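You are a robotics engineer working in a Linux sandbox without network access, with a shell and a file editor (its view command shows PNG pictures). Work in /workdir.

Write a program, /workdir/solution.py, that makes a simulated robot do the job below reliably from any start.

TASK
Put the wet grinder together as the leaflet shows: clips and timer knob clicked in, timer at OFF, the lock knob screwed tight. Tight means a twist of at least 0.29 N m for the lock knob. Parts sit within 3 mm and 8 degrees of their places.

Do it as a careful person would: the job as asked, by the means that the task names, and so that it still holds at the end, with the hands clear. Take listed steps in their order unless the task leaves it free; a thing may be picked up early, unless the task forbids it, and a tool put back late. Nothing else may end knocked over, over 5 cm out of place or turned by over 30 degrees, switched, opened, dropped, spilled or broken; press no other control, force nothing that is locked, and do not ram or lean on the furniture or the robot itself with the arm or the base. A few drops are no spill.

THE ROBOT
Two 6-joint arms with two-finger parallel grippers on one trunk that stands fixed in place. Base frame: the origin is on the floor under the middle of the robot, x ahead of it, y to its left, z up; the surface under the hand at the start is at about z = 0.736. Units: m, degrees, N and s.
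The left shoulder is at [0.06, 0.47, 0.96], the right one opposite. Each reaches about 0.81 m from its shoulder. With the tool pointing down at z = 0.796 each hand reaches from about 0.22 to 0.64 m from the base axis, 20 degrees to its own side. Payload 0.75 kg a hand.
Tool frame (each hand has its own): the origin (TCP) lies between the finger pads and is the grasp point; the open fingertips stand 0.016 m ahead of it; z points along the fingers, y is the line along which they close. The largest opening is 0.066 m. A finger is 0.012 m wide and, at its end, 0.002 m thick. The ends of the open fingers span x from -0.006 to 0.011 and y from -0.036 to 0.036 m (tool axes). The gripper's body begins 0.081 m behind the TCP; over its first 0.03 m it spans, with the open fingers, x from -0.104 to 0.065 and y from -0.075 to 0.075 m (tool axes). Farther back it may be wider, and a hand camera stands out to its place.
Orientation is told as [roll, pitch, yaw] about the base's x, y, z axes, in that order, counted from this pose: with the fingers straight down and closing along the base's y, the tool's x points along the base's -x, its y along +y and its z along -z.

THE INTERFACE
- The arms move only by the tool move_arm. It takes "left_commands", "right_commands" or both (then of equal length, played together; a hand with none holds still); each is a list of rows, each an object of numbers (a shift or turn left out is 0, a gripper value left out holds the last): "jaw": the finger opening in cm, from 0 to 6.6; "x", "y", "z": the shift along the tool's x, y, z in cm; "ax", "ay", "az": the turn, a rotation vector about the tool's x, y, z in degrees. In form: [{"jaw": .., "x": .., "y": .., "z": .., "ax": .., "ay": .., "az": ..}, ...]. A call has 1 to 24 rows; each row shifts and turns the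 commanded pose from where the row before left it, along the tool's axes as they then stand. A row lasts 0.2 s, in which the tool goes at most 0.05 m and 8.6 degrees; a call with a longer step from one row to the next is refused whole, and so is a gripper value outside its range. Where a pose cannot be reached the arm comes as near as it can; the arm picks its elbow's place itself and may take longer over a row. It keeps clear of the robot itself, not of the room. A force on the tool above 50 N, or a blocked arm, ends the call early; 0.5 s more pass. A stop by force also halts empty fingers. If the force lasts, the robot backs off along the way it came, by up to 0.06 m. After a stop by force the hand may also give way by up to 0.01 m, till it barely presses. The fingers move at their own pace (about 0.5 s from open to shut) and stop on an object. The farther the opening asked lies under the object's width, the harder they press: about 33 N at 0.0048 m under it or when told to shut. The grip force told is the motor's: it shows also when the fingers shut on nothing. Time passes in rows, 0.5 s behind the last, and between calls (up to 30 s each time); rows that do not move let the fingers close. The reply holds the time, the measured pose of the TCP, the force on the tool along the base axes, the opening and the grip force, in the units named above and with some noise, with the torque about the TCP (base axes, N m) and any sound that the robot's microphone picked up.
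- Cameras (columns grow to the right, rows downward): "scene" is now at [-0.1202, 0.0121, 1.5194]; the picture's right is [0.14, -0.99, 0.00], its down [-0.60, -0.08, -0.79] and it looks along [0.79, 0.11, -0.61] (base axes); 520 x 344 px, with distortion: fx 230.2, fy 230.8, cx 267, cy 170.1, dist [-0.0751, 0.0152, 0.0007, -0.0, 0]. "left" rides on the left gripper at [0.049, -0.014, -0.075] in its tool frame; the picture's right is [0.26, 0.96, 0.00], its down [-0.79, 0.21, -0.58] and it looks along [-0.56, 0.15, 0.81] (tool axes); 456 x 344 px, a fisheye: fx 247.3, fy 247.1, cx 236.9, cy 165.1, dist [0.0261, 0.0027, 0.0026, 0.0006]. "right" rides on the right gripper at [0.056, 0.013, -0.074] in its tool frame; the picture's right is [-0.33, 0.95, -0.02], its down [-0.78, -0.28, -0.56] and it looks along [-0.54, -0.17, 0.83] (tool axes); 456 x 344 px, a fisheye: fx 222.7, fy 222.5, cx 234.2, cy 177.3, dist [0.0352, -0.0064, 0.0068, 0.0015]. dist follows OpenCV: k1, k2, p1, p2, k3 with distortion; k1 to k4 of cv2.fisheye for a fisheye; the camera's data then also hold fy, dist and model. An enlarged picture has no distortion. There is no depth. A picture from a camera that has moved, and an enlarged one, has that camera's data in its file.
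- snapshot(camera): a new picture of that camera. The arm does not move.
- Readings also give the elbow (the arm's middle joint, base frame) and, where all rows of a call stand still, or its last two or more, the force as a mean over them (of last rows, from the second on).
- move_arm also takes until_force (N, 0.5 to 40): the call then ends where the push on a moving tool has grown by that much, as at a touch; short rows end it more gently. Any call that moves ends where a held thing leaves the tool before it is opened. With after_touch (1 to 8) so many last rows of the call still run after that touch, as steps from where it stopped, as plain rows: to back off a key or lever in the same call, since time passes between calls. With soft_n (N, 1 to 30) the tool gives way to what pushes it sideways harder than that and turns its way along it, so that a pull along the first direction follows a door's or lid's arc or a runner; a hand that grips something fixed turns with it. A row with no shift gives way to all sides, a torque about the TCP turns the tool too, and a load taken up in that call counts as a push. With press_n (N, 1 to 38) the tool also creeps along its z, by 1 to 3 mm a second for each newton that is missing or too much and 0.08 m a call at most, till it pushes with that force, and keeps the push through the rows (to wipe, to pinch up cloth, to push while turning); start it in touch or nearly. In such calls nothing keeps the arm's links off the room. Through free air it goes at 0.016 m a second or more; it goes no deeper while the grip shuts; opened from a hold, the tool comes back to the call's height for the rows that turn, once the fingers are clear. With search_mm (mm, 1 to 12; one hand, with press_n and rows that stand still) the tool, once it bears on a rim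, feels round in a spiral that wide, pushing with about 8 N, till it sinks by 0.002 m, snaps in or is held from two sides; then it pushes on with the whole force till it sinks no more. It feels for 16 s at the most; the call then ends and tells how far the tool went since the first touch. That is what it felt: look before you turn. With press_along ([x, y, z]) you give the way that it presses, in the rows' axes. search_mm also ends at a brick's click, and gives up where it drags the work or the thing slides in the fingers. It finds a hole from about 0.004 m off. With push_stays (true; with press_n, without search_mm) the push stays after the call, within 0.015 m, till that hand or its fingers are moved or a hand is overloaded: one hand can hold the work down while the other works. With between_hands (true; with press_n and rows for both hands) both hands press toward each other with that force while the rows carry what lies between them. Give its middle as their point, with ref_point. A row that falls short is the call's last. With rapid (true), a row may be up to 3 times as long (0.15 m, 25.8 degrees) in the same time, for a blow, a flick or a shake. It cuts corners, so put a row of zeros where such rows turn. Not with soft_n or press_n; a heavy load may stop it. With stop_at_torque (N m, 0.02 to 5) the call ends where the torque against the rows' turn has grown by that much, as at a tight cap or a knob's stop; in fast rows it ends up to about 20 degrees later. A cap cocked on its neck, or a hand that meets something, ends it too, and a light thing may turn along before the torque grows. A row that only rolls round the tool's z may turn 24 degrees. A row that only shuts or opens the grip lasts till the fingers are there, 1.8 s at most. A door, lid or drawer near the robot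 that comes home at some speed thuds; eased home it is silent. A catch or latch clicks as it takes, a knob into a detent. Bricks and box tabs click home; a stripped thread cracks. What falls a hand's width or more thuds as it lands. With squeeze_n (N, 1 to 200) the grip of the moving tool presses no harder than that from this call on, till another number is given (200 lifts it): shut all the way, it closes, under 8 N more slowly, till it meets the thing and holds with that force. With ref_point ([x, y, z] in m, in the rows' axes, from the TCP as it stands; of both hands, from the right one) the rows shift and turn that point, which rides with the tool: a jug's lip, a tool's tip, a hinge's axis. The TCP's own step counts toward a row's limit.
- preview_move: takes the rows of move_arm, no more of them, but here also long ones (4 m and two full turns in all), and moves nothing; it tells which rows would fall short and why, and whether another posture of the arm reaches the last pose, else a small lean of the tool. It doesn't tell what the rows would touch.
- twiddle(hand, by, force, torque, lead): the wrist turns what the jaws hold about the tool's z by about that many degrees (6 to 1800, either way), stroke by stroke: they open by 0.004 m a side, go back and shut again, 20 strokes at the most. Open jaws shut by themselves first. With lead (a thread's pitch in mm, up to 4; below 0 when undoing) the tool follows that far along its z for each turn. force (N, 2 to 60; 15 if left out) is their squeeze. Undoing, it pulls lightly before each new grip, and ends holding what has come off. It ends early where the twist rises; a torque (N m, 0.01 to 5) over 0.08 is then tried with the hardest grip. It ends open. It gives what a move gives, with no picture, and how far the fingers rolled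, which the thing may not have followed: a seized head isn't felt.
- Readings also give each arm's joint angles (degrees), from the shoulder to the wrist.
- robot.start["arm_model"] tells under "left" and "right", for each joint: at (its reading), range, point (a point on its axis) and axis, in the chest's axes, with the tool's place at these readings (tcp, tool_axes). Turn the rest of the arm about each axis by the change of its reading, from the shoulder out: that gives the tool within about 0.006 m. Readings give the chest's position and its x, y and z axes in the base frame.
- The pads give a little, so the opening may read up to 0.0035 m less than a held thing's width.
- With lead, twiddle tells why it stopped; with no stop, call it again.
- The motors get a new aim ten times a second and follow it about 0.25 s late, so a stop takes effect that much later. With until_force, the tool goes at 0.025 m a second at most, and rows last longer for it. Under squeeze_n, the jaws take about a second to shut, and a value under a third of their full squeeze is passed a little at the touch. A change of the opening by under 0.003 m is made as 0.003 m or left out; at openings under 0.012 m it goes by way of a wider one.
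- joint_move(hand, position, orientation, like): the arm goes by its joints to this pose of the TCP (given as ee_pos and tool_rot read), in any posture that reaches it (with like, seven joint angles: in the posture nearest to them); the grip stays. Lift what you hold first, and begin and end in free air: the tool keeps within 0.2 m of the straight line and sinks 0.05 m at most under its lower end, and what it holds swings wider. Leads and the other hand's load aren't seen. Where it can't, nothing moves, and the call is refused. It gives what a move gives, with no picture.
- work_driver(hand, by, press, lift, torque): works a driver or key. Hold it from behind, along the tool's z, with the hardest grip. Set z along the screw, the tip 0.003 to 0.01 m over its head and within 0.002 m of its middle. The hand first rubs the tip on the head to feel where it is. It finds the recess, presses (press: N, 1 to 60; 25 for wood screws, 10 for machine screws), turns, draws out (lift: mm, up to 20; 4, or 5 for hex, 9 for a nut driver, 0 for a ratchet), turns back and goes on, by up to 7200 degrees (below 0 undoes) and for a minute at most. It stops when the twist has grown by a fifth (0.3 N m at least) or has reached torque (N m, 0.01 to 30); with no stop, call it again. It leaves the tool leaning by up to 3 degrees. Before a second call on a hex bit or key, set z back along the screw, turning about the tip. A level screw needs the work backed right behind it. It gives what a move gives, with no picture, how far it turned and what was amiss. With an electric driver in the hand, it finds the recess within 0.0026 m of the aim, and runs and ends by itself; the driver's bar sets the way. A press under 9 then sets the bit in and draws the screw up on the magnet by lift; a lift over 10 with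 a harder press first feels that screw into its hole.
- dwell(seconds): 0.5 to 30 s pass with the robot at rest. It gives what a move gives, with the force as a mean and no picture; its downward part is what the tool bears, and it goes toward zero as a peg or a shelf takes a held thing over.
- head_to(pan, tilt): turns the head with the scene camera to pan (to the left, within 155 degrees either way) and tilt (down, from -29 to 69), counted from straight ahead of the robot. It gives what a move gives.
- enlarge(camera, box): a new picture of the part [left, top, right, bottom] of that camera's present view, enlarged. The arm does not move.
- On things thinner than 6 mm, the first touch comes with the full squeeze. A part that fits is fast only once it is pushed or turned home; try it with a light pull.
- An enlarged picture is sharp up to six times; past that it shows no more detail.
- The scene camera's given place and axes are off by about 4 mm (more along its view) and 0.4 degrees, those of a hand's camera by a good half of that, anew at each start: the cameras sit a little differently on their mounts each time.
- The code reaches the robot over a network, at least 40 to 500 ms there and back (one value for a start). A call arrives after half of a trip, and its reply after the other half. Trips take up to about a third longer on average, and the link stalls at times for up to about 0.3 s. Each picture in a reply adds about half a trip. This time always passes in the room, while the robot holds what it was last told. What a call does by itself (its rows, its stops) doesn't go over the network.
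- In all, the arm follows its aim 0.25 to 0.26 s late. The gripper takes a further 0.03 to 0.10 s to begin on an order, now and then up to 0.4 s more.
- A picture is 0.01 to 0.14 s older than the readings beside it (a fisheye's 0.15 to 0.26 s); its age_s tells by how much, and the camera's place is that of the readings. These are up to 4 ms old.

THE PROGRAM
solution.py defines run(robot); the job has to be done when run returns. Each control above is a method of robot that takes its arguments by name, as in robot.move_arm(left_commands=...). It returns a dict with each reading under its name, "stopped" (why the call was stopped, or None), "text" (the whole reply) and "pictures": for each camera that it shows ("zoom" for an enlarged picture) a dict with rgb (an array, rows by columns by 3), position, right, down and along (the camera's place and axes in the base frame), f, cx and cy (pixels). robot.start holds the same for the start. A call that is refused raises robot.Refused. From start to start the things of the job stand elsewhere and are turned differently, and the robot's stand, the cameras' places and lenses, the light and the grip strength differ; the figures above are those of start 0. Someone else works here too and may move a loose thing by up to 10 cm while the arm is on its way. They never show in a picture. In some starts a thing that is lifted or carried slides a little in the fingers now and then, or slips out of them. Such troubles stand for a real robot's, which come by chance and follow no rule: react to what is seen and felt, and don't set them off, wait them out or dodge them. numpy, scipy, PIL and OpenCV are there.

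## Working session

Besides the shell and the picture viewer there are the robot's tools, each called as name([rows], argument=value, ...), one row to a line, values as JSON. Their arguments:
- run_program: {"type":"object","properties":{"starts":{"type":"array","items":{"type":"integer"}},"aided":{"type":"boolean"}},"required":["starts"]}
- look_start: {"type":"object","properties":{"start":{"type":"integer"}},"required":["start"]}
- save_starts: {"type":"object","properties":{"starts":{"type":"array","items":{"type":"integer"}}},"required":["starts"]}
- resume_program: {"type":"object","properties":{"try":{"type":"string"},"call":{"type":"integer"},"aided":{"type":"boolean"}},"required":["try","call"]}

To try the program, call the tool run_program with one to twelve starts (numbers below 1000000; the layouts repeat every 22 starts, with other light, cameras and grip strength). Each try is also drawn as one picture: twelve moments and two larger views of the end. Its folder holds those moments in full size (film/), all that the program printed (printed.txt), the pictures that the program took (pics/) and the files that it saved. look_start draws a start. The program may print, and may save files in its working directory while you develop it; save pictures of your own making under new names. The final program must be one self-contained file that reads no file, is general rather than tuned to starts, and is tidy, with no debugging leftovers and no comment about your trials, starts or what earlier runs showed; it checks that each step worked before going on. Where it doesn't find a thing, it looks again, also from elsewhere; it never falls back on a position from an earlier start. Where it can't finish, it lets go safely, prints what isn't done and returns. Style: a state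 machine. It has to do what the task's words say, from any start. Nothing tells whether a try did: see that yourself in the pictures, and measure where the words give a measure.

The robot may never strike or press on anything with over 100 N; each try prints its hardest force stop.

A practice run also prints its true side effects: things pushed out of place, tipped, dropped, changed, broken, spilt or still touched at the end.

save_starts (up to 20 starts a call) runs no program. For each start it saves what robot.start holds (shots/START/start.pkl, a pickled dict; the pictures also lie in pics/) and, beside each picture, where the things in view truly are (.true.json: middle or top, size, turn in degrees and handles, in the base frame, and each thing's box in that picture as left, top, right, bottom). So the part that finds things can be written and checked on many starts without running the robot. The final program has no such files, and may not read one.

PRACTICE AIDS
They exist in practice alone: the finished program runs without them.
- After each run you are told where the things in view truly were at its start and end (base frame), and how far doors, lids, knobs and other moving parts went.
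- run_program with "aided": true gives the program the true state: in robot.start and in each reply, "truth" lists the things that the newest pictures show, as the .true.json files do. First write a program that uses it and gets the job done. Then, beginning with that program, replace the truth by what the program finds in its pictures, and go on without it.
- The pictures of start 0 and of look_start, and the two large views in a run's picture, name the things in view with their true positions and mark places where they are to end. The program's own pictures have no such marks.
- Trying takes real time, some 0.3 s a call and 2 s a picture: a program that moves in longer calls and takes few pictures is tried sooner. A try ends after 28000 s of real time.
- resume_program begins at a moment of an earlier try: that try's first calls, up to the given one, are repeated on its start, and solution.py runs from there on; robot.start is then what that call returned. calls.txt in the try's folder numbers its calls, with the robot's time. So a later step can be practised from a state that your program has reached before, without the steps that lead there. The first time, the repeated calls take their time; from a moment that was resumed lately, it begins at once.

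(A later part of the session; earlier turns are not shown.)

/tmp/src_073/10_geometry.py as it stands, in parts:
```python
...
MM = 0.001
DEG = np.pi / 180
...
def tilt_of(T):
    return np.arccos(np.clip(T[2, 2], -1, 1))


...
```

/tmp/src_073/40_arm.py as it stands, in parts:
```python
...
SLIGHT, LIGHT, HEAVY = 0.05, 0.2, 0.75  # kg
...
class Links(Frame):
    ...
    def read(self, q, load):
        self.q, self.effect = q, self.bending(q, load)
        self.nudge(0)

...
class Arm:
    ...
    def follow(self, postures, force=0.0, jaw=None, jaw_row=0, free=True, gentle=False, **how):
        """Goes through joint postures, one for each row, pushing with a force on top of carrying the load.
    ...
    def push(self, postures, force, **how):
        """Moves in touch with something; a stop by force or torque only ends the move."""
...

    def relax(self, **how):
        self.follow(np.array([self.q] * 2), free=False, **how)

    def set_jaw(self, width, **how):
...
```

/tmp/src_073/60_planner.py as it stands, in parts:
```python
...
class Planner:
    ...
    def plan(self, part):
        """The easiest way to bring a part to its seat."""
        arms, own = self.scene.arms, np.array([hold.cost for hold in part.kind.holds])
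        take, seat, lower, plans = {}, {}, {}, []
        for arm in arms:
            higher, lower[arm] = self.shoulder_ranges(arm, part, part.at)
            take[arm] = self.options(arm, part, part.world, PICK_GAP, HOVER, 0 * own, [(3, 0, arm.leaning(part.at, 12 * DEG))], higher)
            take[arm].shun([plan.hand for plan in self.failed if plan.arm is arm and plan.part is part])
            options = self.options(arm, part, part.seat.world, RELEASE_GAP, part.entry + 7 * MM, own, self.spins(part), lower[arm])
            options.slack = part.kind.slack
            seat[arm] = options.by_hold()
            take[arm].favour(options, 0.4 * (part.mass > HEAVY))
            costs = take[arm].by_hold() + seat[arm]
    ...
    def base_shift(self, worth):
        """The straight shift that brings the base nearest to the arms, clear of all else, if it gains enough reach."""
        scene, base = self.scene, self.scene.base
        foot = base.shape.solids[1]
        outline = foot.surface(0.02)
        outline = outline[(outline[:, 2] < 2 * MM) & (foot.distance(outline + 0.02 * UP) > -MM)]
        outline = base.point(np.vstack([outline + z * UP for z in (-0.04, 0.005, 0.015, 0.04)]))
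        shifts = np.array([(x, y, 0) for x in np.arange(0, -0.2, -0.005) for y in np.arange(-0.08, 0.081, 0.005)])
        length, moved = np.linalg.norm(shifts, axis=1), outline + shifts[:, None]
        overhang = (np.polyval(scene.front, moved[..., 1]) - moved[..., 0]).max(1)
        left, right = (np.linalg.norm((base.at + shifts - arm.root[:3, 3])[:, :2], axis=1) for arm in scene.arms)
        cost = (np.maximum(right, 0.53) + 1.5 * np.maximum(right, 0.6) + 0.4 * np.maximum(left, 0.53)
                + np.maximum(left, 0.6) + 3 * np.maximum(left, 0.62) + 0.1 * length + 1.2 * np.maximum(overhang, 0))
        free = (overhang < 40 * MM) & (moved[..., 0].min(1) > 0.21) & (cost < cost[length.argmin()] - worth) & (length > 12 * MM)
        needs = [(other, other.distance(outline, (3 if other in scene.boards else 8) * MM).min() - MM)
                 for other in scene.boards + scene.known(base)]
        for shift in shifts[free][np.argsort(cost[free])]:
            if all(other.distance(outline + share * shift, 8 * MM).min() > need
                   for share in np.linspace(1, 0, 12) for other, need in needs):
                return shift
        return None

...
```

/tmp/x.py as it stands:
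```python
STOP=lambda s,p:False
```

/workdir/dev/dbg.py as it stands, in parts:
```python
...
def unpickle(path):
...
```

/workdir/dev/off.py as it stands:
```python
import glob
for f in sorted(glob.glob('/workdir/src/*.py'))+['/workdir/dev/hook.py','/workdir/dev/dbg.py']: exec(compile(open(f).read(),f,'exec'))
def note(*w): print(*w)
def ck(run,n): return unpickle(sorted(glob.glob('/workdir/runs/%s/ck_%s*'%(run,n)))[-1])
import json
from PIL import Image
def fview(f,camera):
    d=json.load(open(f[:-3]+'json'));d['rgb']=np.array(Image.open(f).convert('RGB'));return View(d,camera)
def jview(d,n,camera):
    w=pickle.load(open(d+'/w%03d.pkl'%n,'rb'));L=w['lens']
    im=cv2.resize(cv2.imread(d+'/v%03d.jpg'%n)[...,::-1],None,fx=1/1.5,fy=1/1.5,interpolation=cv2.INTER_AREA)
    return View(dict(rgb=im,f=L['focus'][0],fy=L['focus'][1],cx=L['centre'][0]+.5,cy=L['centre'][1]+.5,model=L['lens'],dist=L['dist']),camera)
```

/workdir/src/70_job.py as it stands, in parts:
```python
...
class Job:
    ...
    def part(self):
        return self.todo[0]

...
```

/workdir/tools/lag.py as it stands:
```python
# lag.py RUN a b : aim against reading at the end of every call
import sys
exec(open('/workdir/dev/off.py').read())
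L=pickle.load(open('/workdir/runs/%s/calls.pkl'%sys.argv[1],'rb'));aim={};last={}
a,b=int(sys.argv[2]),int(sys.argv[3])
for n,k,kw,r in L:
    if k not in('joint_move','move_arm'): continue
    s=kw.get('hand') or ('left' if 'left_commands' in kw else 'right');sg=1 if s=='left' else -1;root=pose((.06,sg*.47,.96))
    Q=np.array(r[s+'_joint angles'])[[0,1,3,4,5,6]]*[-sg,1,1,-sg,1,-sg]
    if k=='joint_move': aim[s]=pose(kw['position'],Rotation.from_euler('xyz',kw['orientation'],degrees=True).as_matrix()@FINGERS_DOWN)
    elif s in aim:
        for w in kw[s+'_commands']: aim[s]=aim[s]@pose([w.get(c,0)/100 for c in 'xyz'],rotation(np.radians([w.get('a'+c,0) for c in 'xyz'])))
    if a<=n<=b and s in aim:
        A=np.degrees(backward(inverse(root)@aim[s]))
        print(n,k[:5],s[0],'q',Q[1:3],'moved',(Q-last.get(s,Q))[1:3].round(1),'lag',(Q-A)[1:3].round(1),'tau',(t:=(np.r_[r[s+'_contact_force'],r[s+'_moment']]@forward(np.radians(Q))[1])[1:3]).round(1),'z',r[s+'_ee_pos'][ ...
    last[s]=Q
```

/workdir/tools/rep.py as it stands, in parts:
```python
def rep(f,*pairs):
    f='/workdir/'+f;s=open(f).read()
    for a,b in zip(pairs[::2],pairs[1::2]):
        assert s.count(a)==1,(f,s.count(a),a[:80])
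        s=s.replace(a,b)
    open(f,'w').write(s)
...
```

View /tmp/m.png

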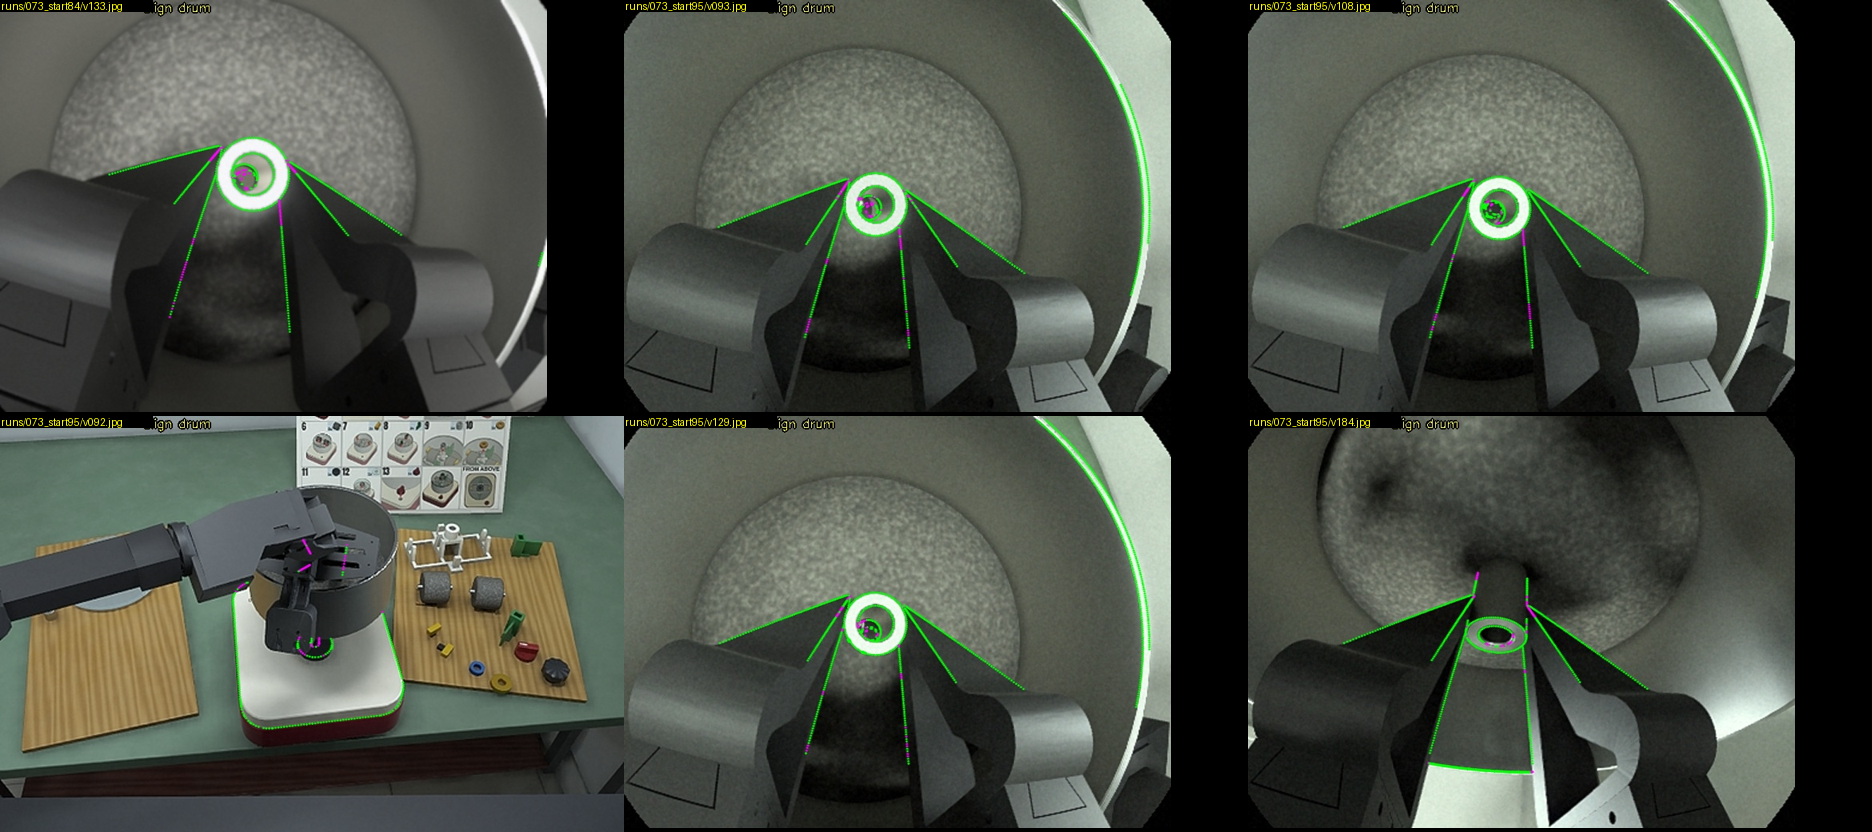

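```bash
cd /workdir && PYTHONPATH=tools python - <<'E'
from rep import rep
rep('src/60_planner.py','''        take, seat, lower, plans = {}, {}, {}, []
''','''        if part.mass > HEAVY:
            arms = [min(arms, key=lambda arm: np.linalg.norm(part.at - arm.shoulder.at))]
        take, seat, lower, plans = {}, {}, {}, []
''','''(moved[..., 0].min(1) > 0.21) & (cost < cost[length.argmin()] - worth) & (length > 12 * MM)''','''(moved[..., 0].min(1) > 0.205) & (cost < cost[length.argmin()] - worth) & (length > 9 * MM)''')
E
grep -n -A8 "^class Kind" src/20_models.py | cut -c1-170; grep -n "slack" src/20_models.py | head -3 | cut -c1-170
cat > /tmp/a.py <<'E'
exec(open('/workdir/dev/off.py').read())
for d in sorted(glob.glob('/workdir/runs/0[5-7]*')):
    fs=sorted(glob.glob(d+'/ck_*pick_coupling*'))
    if not fs or int(d.split('/')[-1][:3])<56: continue
    J=unpickle(fs[0]);s=J.planner.base_shift(0.012)
    if s is not None: print(d[14:],s,J.pulls)
J=ck('073_start85','073_pick');p=J.planner.plan(J.part);print(p.cost,p.arm.side,180-tilt_of(p.hand)/DEG,p.stopover)
E
python /tmp/a.py
```

```text
140:class Kind:
141-    """What is known of a kind of part before it is seen.
142-
143-    alike: turns that leave it unchanged; rests: its other ways of lying; on, seats: where it belongs;
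144-    entry: the height (mm) over its seat at which it first meets what takes it;
145-    slack: the height (mm) from which it slides home by itself;
146-    proud: how high (mm) it may stand before it is pressed or screwed home; mass: in kg;
147-    tint: the share of it that surely shows in its colour, which is small where it mirrors its surroundings;
148-    berth: the room (mm) that the gripper's body needs around it while it handles the part.
145:    slack: the height (mm) from which it slides home by itself;
151:    def __init__(self, name, shape, colour, alike, grips=(), on=None, seats=(), entry=0.0, rests=(), slack=0.0, proud=0.0,
155:        self.rests, self.slack, self.proud, self.tint = [np.eye(3)] + list(rests), slack * MM, proud, tint
057_start17 [-0.015 -0.015  0.   ] 9
060_start47 [-0.01  -0.005  0.   ] 1
073_start84 [-0.02   0.015  0.   ] 9
073_start85 [-0.015  0.     0.   ] 2
16.7345329394472 left 34.68543078819587 None
```

```bash
cd /workdir && awk '$1>=520 && $1<=580' runs/073_start82/log.txt | grep -v "== choose" | cut -c1-135; python tools/lag.py 073_start82 530 540; python tools/lag.py 073_start82 173 181
```

```text
520 1066s width 40.6 40.6
523 1071s   look 11 crad:0.54/237 lock:0.75/183 
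523 1071s screw -75.0 0.54 0.29 23.4 -0.124
523 1071s == tick_off lock knob cpu 158 mem 485
523 1071s plan cover left 0.575 30.3 False 0.0
523 1071s == pick cover cpu 158 mem 485
527 1082s   look 1 cove:0.73/479 
528 1084s at grip [0.6, 1.4, 0.0]
529 1086s width 55.8 56.2
530 1087s == carry cover cpu 159 mem 485
533 1096s == align cover cpu 159 mem 485
534 1096s   look 8 base:0.89/150 crad:0.48/109 ston:0.29/53 ston:0.30/53 clip:0.31/10 clip:0.27/10 
535 1096s   look 2 cove:0.58/400 
535 1096s align [0.5, -0.3, 1.0, -0.3, -0.2, -0.3] [0.643, -0.228, -0.183, -0.268, 0.187, -0.118]
535 1096s == insert cover cpu 161 mem 485
536 1101s insert 0 [-1.0, 0.4, -7.5] [1.8, -4.1, 4.9]
537 1102s insert 0 [0.45, -0.083, -0.333] [5.6, -5.2, 14.4]
537 1102s == release cover cpu 161 mem 485
538 1103s TROUBLE the left arm was stopped: stopped in row 2 (left hand): the force on the tool passed its limit at 56 N (the readings 
538 1103s == recover cover cpu 161 mem 485
539 1103s   look 3 base:0.92/149 lock:-0.02/19 
539 1103s == align cover cpu 161 mem 485
540 1103s   look 3 base:0.91/149 lock:-0.01/21 
541 1103s   look 3 cove:0.49/294 
541 1103s align [-4.9, 1.5, 56.3, -0.3, -1.1, -0.1] [0.646, -0.229, -0.191, -0.268, 0.187, -0.118]
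544 1108s   look 4 wash:0.00/70 lock:0.38/200 cove:0.09/397 time:0.10/16 
544 1108s   look 4 wash:0.01/64 lock:0.40/200 cove:0.08/401 time:0.12/14 
544 1108s == put_back cover cpu 163 mem 485
551 1123s   look 0  
551 1123s   look 0  
551 1123s plan cover left 0.392 24.1 False 0.0
551 1123s == pick cover cpu 164 mem 485
554 1131s   look 3 cove:0.26/280 
554 1131s   look 3 cove:0.20/241 
554 1131s TROUBLE the cover is not where it was
554 1131s == recover cover cpu 166 mem 485
559 1140s   look 10 base:0.88/147 crad:0.55/209 ston:0.13/108 ston:0.36/103 
559 1140s == find cover cpu 168 mem 485
560 1140s   look 10 base:0.88/147 crad:0.55/209 ston:0.13/109 ston:0.35/103 
562 1140s   look 1 cove:0.52/292 
562 1140s in seat cover 0.517 0.291 0.518
564 1140s plan cover left 1.0 35.4 False 0.0
564 1140s == pick cover cpu 170 mem 485
566 1150s   look 1 cove:0.73/498 
568 1153s at grip [0.6, -0.8, 1.7]
569 1154s width 56.2 56.2
570 1156s == carry cover cpu 171 mem 485
572 1164s == align cover cpu 171 mem 485
573 1164s   look 7 base:0.88/147 crad:0.37/105 ston:0.14/48 ston:0.14/49 clip:0.08/10 
574 1164s   look 2 cove:0.57/391 
574 1164s align [2.8, 0.9, 7.5, -0.7, -0.4, -0.2] [3.1, -0.3, 3.6, -0.2, 0.4, -0.2]
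577 1170s == insert cover cpu 173 mem 485
578 1173s insert 0 [-0.1, 1.2, -5.9] [1.8, -4.7, 4.5]
579 1174s insert 0 [0.203, -0.741, -0.399] [4.4, -5.8, 13.5]
579 1174s == release cover cpu 173 mem 485
530 move_ l q [55.4 54.7] moved [-2.8 -0.3] lag [3.9 0.7] tau [7.8 5. ] z 0.8064 w 0.0558 
531 joint l q [55.5 54.4] moved [ 0.1 -0.3] lag [2. 0.] tau [-0.9 -3.6] z 0.8069 w 0.0558 
532 move_ l q [29.6 54.5] moved [-25.9   0.1] lag [3.3 0.1] tau [-0.7 -6.3] z 1.0536 w 0.0558 
533 move_ l q [27.7 65.9] moved [-1.9 11.4] lag [ 3.2 -0. ] tau [ 0.5 -5.7] z 1.0081 w 0.0558 
536 move_ l q [29.2 71. ] moved [1.5 5.1] lag [ 0.9 -0.5] tau [-2.4 -2.5] z 0.9686 w 0.0558 
537 move_ l q [29.8 73.4] moved [0.6 2.4] lag [ 0.4 -0.9] tau [-7.6 -6.5] z 0.9521 w 0.0558 
538 move_ l q [29.4 73.4] moved [-0.4  0. ] lag [1.4 0.3] tau [-1.8 -2.1] z 0.9564 w 0.0562 STOP
173 move_ r q [47.7 73.7] moved [3.7 0.4] lag [ 0.4 -0.2] tau [-2.5 -0.8] z 0.7886 w 0.0659 
174 move_ r q [47.7 73.9] moved [0.  0.2] lag [0.4 0. ] tau [-2.6  0.3] z 0.7885 w 0.0573 
175 move_ r q [47.7 64.9] moved [ 0. -9.] lag [2.3 1. ] tau [5.4 5.4] z 0.8226 w 0.0573 
176 move_ r q [47.8 28.1] moved [  0.1 -36.8] lag [2.  0.3] tau [-0.7 -1.5] z 1.0076 w 0.0573 STOP
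178 joint r q [47.8 27.7] moved [ 0.  -0.4] lag [2.4 0. ] tau [4.5 3.9] z 1.0089 w 0.0573 
179 move_ r q [47.7 37.6] moved [-0.1  9.9] lag [0.8 1.4] tau [-0.6 -0.6] z 0.9675 w 0.0573 
181 move_ r q [48.4 45.4] moved [0.7 7.8] lag [1.2 0.4] tau [0.1 0.5] z 0.919 w 0.0573 
```

```bash
cd /workdir && PYTHONPATH=tools python - <<'E'
from rep import rep
rep('src/40_arm.py','''    def relax(self, **how):
        self.follow(np.array([self.q] * 2), free=False, **how)
''','''    def relax(self):
        self.push(np.array([self.q] * 2), 0)
''')
E
grep -n "relax(" src/*.py; python tools/build.py dev/hook.py dev/dbg.py /tmp/x.py
```

```text
src/40_arm.py:296:    def relax(self):
src/70_job.py:182:            arm.relax()
src/70_job.py:256:        arm.relax()
src/70_job.py:263:            helper.relax()
src/70_job.py:320:            arm.relax()
2837 lines
```

run_program(starts=[84,85,86,98,106,107])

```text
start 84: the program ran to its end; ended at 1046 s after 558 calls; force stops 2, the hardest at 50 N; side effects: none; picture: runs/074_start84/film.png
truly, at the start (base frame, m): grinder motor base middle [0.554, -0.011, 0.86], turned -105.0 degrees; drive coupling middle [0.382, -0.214, 0.766], turned -161.0 degrees; grinder drum middle [0.476, 0.286, 0.806], turned -35.0 degrees; seal collar middle [0.316, -0.256, 0.755], turned -128.0 degrees; roller cradle middle [0.608, -0.27, 0.792], turned 73.0 degrees; roller stone middle [0.508, -0.219, 0.788], turned 86.0 degrees; batter wiper middle [0.642, -0.418, 0.781], turned -69.0 degrees; roller stone middle [0.501, -0.314, 0.788], turned 86.0 degrees; batter wiper middle [0.497, -0.401, 0.781], turned 47.0 degrees; thrust washer middle [0.37, -0.298, 0.764], turned -117.0 degrees; drum cover middle [0.759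, 0.243, 0.773], turned -173.0 degrees; axle clip middle [0.444, -0.214, 0.772], turned 116.0 degrees; axle clip middle [0.446, -0.263, 0.772], turned 25.0 degrees; lock knob middle [0.284, -0.374, 0.764], turned 177.0 degrees; timer knob middle [0.411, -0.361, 0.772], turned 165.0 degrees; parts board middle [0.503, -0.309, 0.757], turned -94.0 degrees
truly, at the end (base frame, m): grinder motor base middle [0.406, -0.012, 0.86], turned -107.0 degrees; grinder drum middle [0.426, -0.018, 0.89], turned -73.0 degrees; seal collar middle [0.427, -0.018, 0.899], turned -137.0 degrees; roller cradle middle [0.427, -0.018, 0.899], turned 74.0 degrees; roller stone middle [0.439, 0.027, 0.887], turned 74.0 degrees; batter wiper middle [0.366, 0.0, 0.895], turned 73.0 degrees; roller stone middle [0.414, -0.062, 0.887], turned 73.0 degrees; batter wiper middle [0.488, -0.035, 0.895], turned -106.0 degrees; pressure sleeve middle [0.427, -0.018, 0.941], turned 53.0 degrees; thrust washer middle [0.426, -0.018, 0.955], turned -144.0 degrees; drum cover middle [0.427, -0.019, 0.941], turned 172.0 degrees; axle clip middle [0.406, -0.09, 0.906], turned -107.0 degrees; axle clip middle [0.447, 0.054, 0.906], turned -107.0 degrees; lock knob middle [0.426, -0.018, 0.974], turned 76.0 degrees; timer knob middle [0.29, -0.045, 0.848], turned -106.0 degrees; parts board middle [0.502, -0.311, 0.757], turned -94.0 degrees
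The grinder is put together.
left: []

start 85: the program ran to its end; ended at 1047 s after 506 calls; force stops 0; side effects: none; picture: runs/074_start85/film.png
truly, at the start (base frame, m): grinder motor base middle [0.506, -0.103, 0.853], turned -87.0 degrees; drive coupling middle [0.364, -0.299, 0.758], turned 175.0 degrees; grinder drum middle [0.359, 0.182, 0.796], turned -161.0 degrees; seal collar middle [0.374, -0.379, 0.757], turned -159.0 degrees; roller cradle middle [0.634, -0.344, 0.785], turned -111.0 degrees; roller stone middle [0.516, -0.313, 0.781], turned 95.0 degrees; batter wiper middle [0.678, -0.485, 0.774], turned 170.0 degrees; roller stone middle [0.525, -0.407, 0.781], turned 99.0 degrees; batter wiper middle [0.547, -0.522, 0.774], turned 178.0 degrees; pressure sleeve middle [0.523, 0.247, 0.761], turned -136.0 degrees; thrust washer middle [0.39, -0.476, 0.756], turned 140.0 degrees; drum cover middle [0.699, 0.192, 0.764], turned 58.0 degrees; axle clip middle [0.436, -0.302, 0.757], turned 173.0 degrees; axle clip middle [0.421, -0.338, 0.757], turned -38.0 degrees; lock knob middle [0.405, -0.542, 0.766], turned -99.0 degrees; timer knob middle [0.445, -0.475, 0.764], turned 1.0 degrees
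truly, at the end (base frame, m): grinder motor base middle [0.362, -0.09, 0.853], turned -87.0 degrees; grinder drum middle [0.383, -0.088, 0.883], turned 112.0 degrees; roller cradle middle [0.383, -0.089, 0.891], turned -88.0 degrees; roller stone middle [0.385, -0.136, 0.88], turned -88.0 degrees; batter wiper middle [0.447, -0.087, 0.888], turned -88.0 degrees; roller stone middle [0.381, -0.042, 0.88], turned 92.0 degrees; batter wiper middle [0.319, -0.091, 0.888], turned 91.0 degrees; pressure sleeve middle [0.384, -0.088, 0.934], turned -127.0 degrees; thrust washer middle [0.383, -0.089, 0.948], turned -126.0 degrees; drum cover middle [0.384, -0.089, 0.935], turned 25.0 degrees; axle clip middle [0.381, -0.014, 0.899], turned -90.0 degrees; axle clip middle [0.386, -0.164, 0.899], turned 92.0 degrees; lock knob middle [0.383, -0.089, 0.967], turned 18.0 degrees; timer knob middle [0.263, -0.16, 0.84], turned -87.0 degrees; parts board middle [0.525, -0.411, 0.749], turned -85.0 degrees
the base is not where it was
The grinder is put together.
left: []

start 86: the program ran to its end; ended at 1601 s after 894 calls; force stops 0; side effects: none; picture: runs/074_start86/film.png
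truly, at the start (base frame, m): grinder motor base middle [0.566, -0.02, 0.843], turned -78.0 degrees; drive coupling middle [0.417, -0.205, 0.753], turned -46.0 degrees; grinder drum middle [0.388, 0.289, 0.792], turned 112.0 degrees; seal collar middle [0.405, -0.272, 0.752], turned 162.0 degrees; roller cradle middle [0.69, -0.275, 0.778], turned -69.0 degrees; roller stone middle [0.573, -0.208, 0.774], turned 97.0 degrees; batter wiper middle [0.716, -0.413, 0.768], turned -175.0 degrees; roller stone middle [0.578, -0.325, 0.774], turned 92.0 degrees; batter wiper middle [0.612, -0.417, 0.768], turned -153.0 degrees; pressure sleeve middle [0.551, 0.395, 0.758], turned -71.0 degrees; thrust washer middle [0.447, -0.341, 0.752], turned -125.0 degrees; drum cover middle [0.749, 0.274, 0.761], turned -33.0 degrees; axle clip middle [0.501, -0.234, 0.752], turned -176.0 degrees; axle clip middle [0.488, -0.307, 0.759], turned 91.0 degrees; lock knob middle [0.415, -0.433, 0.761], turned -52.0 degrees; timer knob middle [0.508, -0.365, 0.759], turned -103.0 degrees
truly, at the end (base frame, m): grinder motor base middle [0.442, -0.009, 0.843], turned -74.0 degrees; grinder drum middle [0.462, -0.004, 0.872], turned 48.0 degrees; seal collar middle [0.462, -0.004, 0.88], turned -32.0 degrees; roller cradle middle [0.462, -0.004, 0.88], turned -89.0 degrees; roller stone middle [0.462, -0.047, 0.868], turned 91.0 degrees; batter wiper middle [0.715, -0.413, 0.768], turned -175.0 degrees; roller stone middle [0.461, 0.04, 0.868], turned 91.0 degrees; batter wiper middle [0.611, -0.417, 0.768], turned -153.0 degrees; pressure sleeve middle [0.551, 0.395, 0.758], turned -71.0 degrees; thrust washer middle [0.447, -0.341, 0.752], turned -125.0 degrees; drum cover middle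 [0.749, 0.274, 0.761], turned -33.0 degrees; axle clip middle [0.461, 0.067, 0.886], turned -89.0 degrees; axle clip middle [0.463, -0.08, 0.874], turned -81.0 degrees; lock knob middle [0.415, -0.433, 0.761], turned -52.0 degrees; timer knob middle [0.508, -0.365, 0.759], turned -103.0 degrees
the collar is not where it was
the clip is not to be seen
the clip is not to be seen
the clip is not to be seen
the clip is not to be seen
the clip is not to be seen
no good hold brings the clip to its place
the clip is not to be seen
the clip is not to be seen
the clip is not to be seen
the clip is not to be seen
the clip is not to be seen
Not put on: clip, wiper, wiper, sleeve, washer, lock knob, cover, timer knob
left: ['clip']

start 98: the program ran to its end; ended at 1162 s after 612 calls; force stops 1, the hardest at 50 N; side effects: none; picture: runs/074_start98/film.png
truly, at the start (base frame, m): grinder motor base middle [0.532, -0.067, 0.852], turned -90.0 degrees; drive coupling middle [0.289, -0.261, 0.758], turned -79.0 degrees; grinder drum middle [0.417, 0.165, 0.796], turned -160.0 degrees; seal collar middle [0.399, -0.34, 0.757], turned -58.0 degrees; roller cradle middle [0.587, -0.307, 0.784], turned -89.0 degrees; roller stone middle [0.476, -0.287, 0.78], turned 92.0 degrees; batter wiper middle [0.575, -0.447, 0.773], turned -107.0 degrees; roller stone middle [0.48, -0.366, 0.78], turned 87.0 degrees; batter wiper middle [0.453, -0.462, 0.773], turned -15.0 degrees; pressure sleeve middle [0.542, 0.299, 0.761], turned -18.0 degrees; thrust washer middle [0.336, -0.428, 0.756], turned 48.0 degrees; drum cover middle [0.742, 0.2, 0.764], turned 23.0 degrees; axle clip middle [0.419, -0.266, 0.757], turned 96.0 degrees; axle clip middle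 [0.312, -0.387, 0.757], turned 136.0 degrees; lock knob middle [0.28, -0.474, 0.756], turned 120.0 degrees; timer knob middle [0.382, -0.433, 0.764], turned 40.0 degrees
truly, at the end (base frame, m): grinder motor base middle [0.369, -0.063, 0.852], turned -87.0 degrees; grinder drum middle [0.391, -0.062, 0.882], turned 167.0 degrees; seal collar middle [0.391, -0.062, 0.891], turned 134.0 degrees; roller cradle middle [0.391, -0.062, 0.891], turned 93.0 degrees; roller stone middle [0.393, -0.109, 0.879], turned 93.0 degrees; batter wiper middle [0.328, -0.065, 0.888], turned 94.0 degrees; roller stone middle [0.389, -0.015, 0.879], turned -87.0 degrees; batter wiper middle [0.455, -0.059, 0.888], turned -88.0 degrees; pressure sleeve middle [0.391, -0.062, 0.933], turned -25.0 degrees; thrust washer middle [0.391, -0.062, 0.947], turned 152.0 degrees; drum cover middle [0.391, -0.063, 0.933], turned -71.0 degrees; axle clip middle [0.395, -0.137, 0.898], turned 94.0 degrees; axle clip middle [0.387, 0.013, 0.898], turned -85.0 degrees; lock knob middle [0.391, -0.062, 0.966], turned 62.0 degrees; timer knob middle [0.271, -0.134, 0.84], turned -87.0 degrees; parts board middle [0.48, -0.389, 0.749], turned -88.0 degrees
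the clip lies another way
the fingers did not get hold of the clip
The grinder is put together.
left: []

start 106: the program ran to its end; ended at 1239 s after 589 calls; force stops 0; side effects: none; picture: runs/074_start106/film.png
truly, at the start (base frame, m): grinder motor base middle [0.554, -0.011, 0.86], turned -105.0 degrees; drive coupling middle [0.382, -0.214, 0.766], turned -161.0 degrees; grinder drum middle [0.476, 0.286, 0.806], turned -35.0 degrees; seal collar middle [0.316, -0.256, 0.755], turned -128.0 degrees; roller cradle middle [0.608, -0.27, 0.792], turned 73.0 degrees; roller stone middle [0.508, -0.219, 0.788], turned 86.0 degrees; batter wiper middle [0.642, -0.418, 0.781], turned -69.0 degrees; roller stone middle [0.501, -0.314, 0.788], turned 86.0 degrees; batter wiper middle [0.497, -0.401, 0.781], turned 47.0 degrees; thrust washer middle [0.37, -0.298, 0.764], turned -117.0 degrees; drum cover middle [0.759, 0.244, 0.773], turned -173.0 degrees; axle clip middle [0.444, -0.214, 0.772], turned 116.0 degrees; axle clip middle [0.446, -0.263, 0.772], turned 25.0 degrees; lock knob middle [0.284, -0.374, 0.764], turned 177.0 degrees; timer knob middle [0.411, -0.361, 0.772], turned 165.0 degrees; parts board middle [0.503, -0.309, 0.757], turned -94.0 degrees
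truly, at the end (base frame, m): grinder motor base middle [0.405, -0.008, 0.86], turned -106.0 degrees; grinder drum middle [0.426, -0.013, 0.89], turned -55.0 degrees; seal collar middle [0.425, -0.014, 0.899], turned 41.0 degrees; roller cradle middle [0.425, -0.014, 0.899], turned -105.0 degrees; roller stone middle [0.413, -0.059, 0.887], turned -105.0 degrees; batter wiper middle [0.487, -0.03, 0.895], turned -105.0 degrees; roller stone middle [0.436, 0.029, 0.887], turned -104.0 degrees; batter wiper middle [0.364, 0.002, 0.895], turned 78.0 degrees; pressure sleeve middle [0.426, -0.014, 0.941], turned 61.0 degrees; thrust washer middle [0.425, -0.013, 0.955], turned -143.0 degrees; drum cover middle [0.425, -0.014, 0.941], turned -157.0 degrees; axle clip middle [0.444, 0.058, 0.906], turned 75.0 degrees; axle clip middle [0.406, -0.086, 0.906], turned 75.0 degrees; lock knob middle [0.426, -0.013, 0.974], turned 86.0 degrees; timer knob middle [0.29, -0.043, 0.848], turned -106.0 degrees; parts board middle [0.503, -0.309, 0.757], turned -94.0 degrees
the sleeve is not where it was
the sleeve lies another way
the sleeve is not where it was
no good hold brings the sleeve to its place
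no good hold brings the sleeve to its place
The grinder is put together.
left: []

start 107: the program ran to its end; ended at 971 s after 483 calls; force stops 1, the hardest at 50 N; side effects: wg stone0 on the floor; picture: runs/074_start107/film.png
truly, at the start (base frame, m): grinder motor base middle [0.506, -0.103, 0.853], turned -87.0 degrees; drive coupling middle [0.364, -0.299, 0.758], turned 175.0 degrees; grinder drum middle [0.359, 0.182, 0.796], turned -161.0 degrees; seal collar middle [0.374, -0.379, 0.757], turned -159.0 degrees; roller cradle middle [0.634, -0.344, 0.785], turned -111.0 degrees; roller stone middle [0.516, -0.313, 0.781], turned 95.0 degrees; batter wiper middle [0.678, -0.485, 0.774], turned 170.0 degrees; roller stone middle [0.525, -0.407, 0.781], turned 98.0 degrees; batter wiper middle [0.547, -0.522, 0.774], turned 178.0 degrees; pressure sleeve middle [0.523, 0.247, 0.761], turned -136.0 degrees; thrust washer middle [0.39, -0.476, 0.756], turned 140.0 degrees; drum cover middle [0.699, 0.192, 0.764], turned 58.0 degrees; axle clip middle [0.436, -0.302, 0.757], turned 173.0 degrees; axle clip middle [0.421, -0.338, 0.757], turned -38.0 degrees; lock knob middle [0.405, -0.542, 0.766], turned -99.0 degrees; timer knob middle [0.445, -0.475, 0.764], turned 1.0 degrees
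truly, at the end (base frame, m): grinder motor base middle [0.349, -0.083, 0.853], turned -86.0 degrees; grinder drum middle [0.371, -0.082, 0.883], turned 110.0 degrees; seal collar middle [0.371, -0.082, 0.892], turned -135.0 degrees; roller cradle middle [0.372, -0.081, 0.892], turned -18.0 degrees; batter wiper middle [0.678, -0.485, 0.774], turned 170.0 degrees; roller stone middle [0.33, -0.068, 0.879], turned -19.0 degrees; batter wiper middle [0.547, -0.522, 0.774], turned 178.0 degrees; pressure sleeve middle [0.523, 0.247, 0.761], turned -136.0 degrees; thrust washer middle [0.39, -0.476, 0.756], turned 140.0 degrees; drum cover middle [0.699, 0.192, 0.764], turned 58.0 degrees; axle clip middle [0.3, -0.058, 0.898], turned -18.0 degrees; axle clip middle [0.315, -0.388, 0.746], turned 83.0 degrees; lock knob middle [0.405, -0.542, 0.766], turned -99.0 degrees; timer knob middle [0.445, -0.475, 0.764], turned 1.0 degrees; parts board middle [0.526, -0.411, 0.749], turned -85.0 degrees
the stone is not where it was
the right arm was stopped: stopped in row 5 (right hand): the held thing left the tool; the commanded pose is now the measured one
the stone has slipped out of the fingers
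the left hand has not got to its goal
the stone is not where it was
the clip is not where it was
the clip is not where it was
no good hold brings the clip to its place
no good hold brings the clip to its place
no good hold brings the clip to its place
no good hold brings the clip to its place
no good hold brings the clip to its place
no good hold brings the clip to its place
no good hold brings the clip to its place
no good hold brings the clip to its place
no good hold brings the clip to its place
the clip is not to be seen
Not put on: clip, wiper, wiper, sleeve, washer, lock knob, cover, timer knob
left: ['clip']
```

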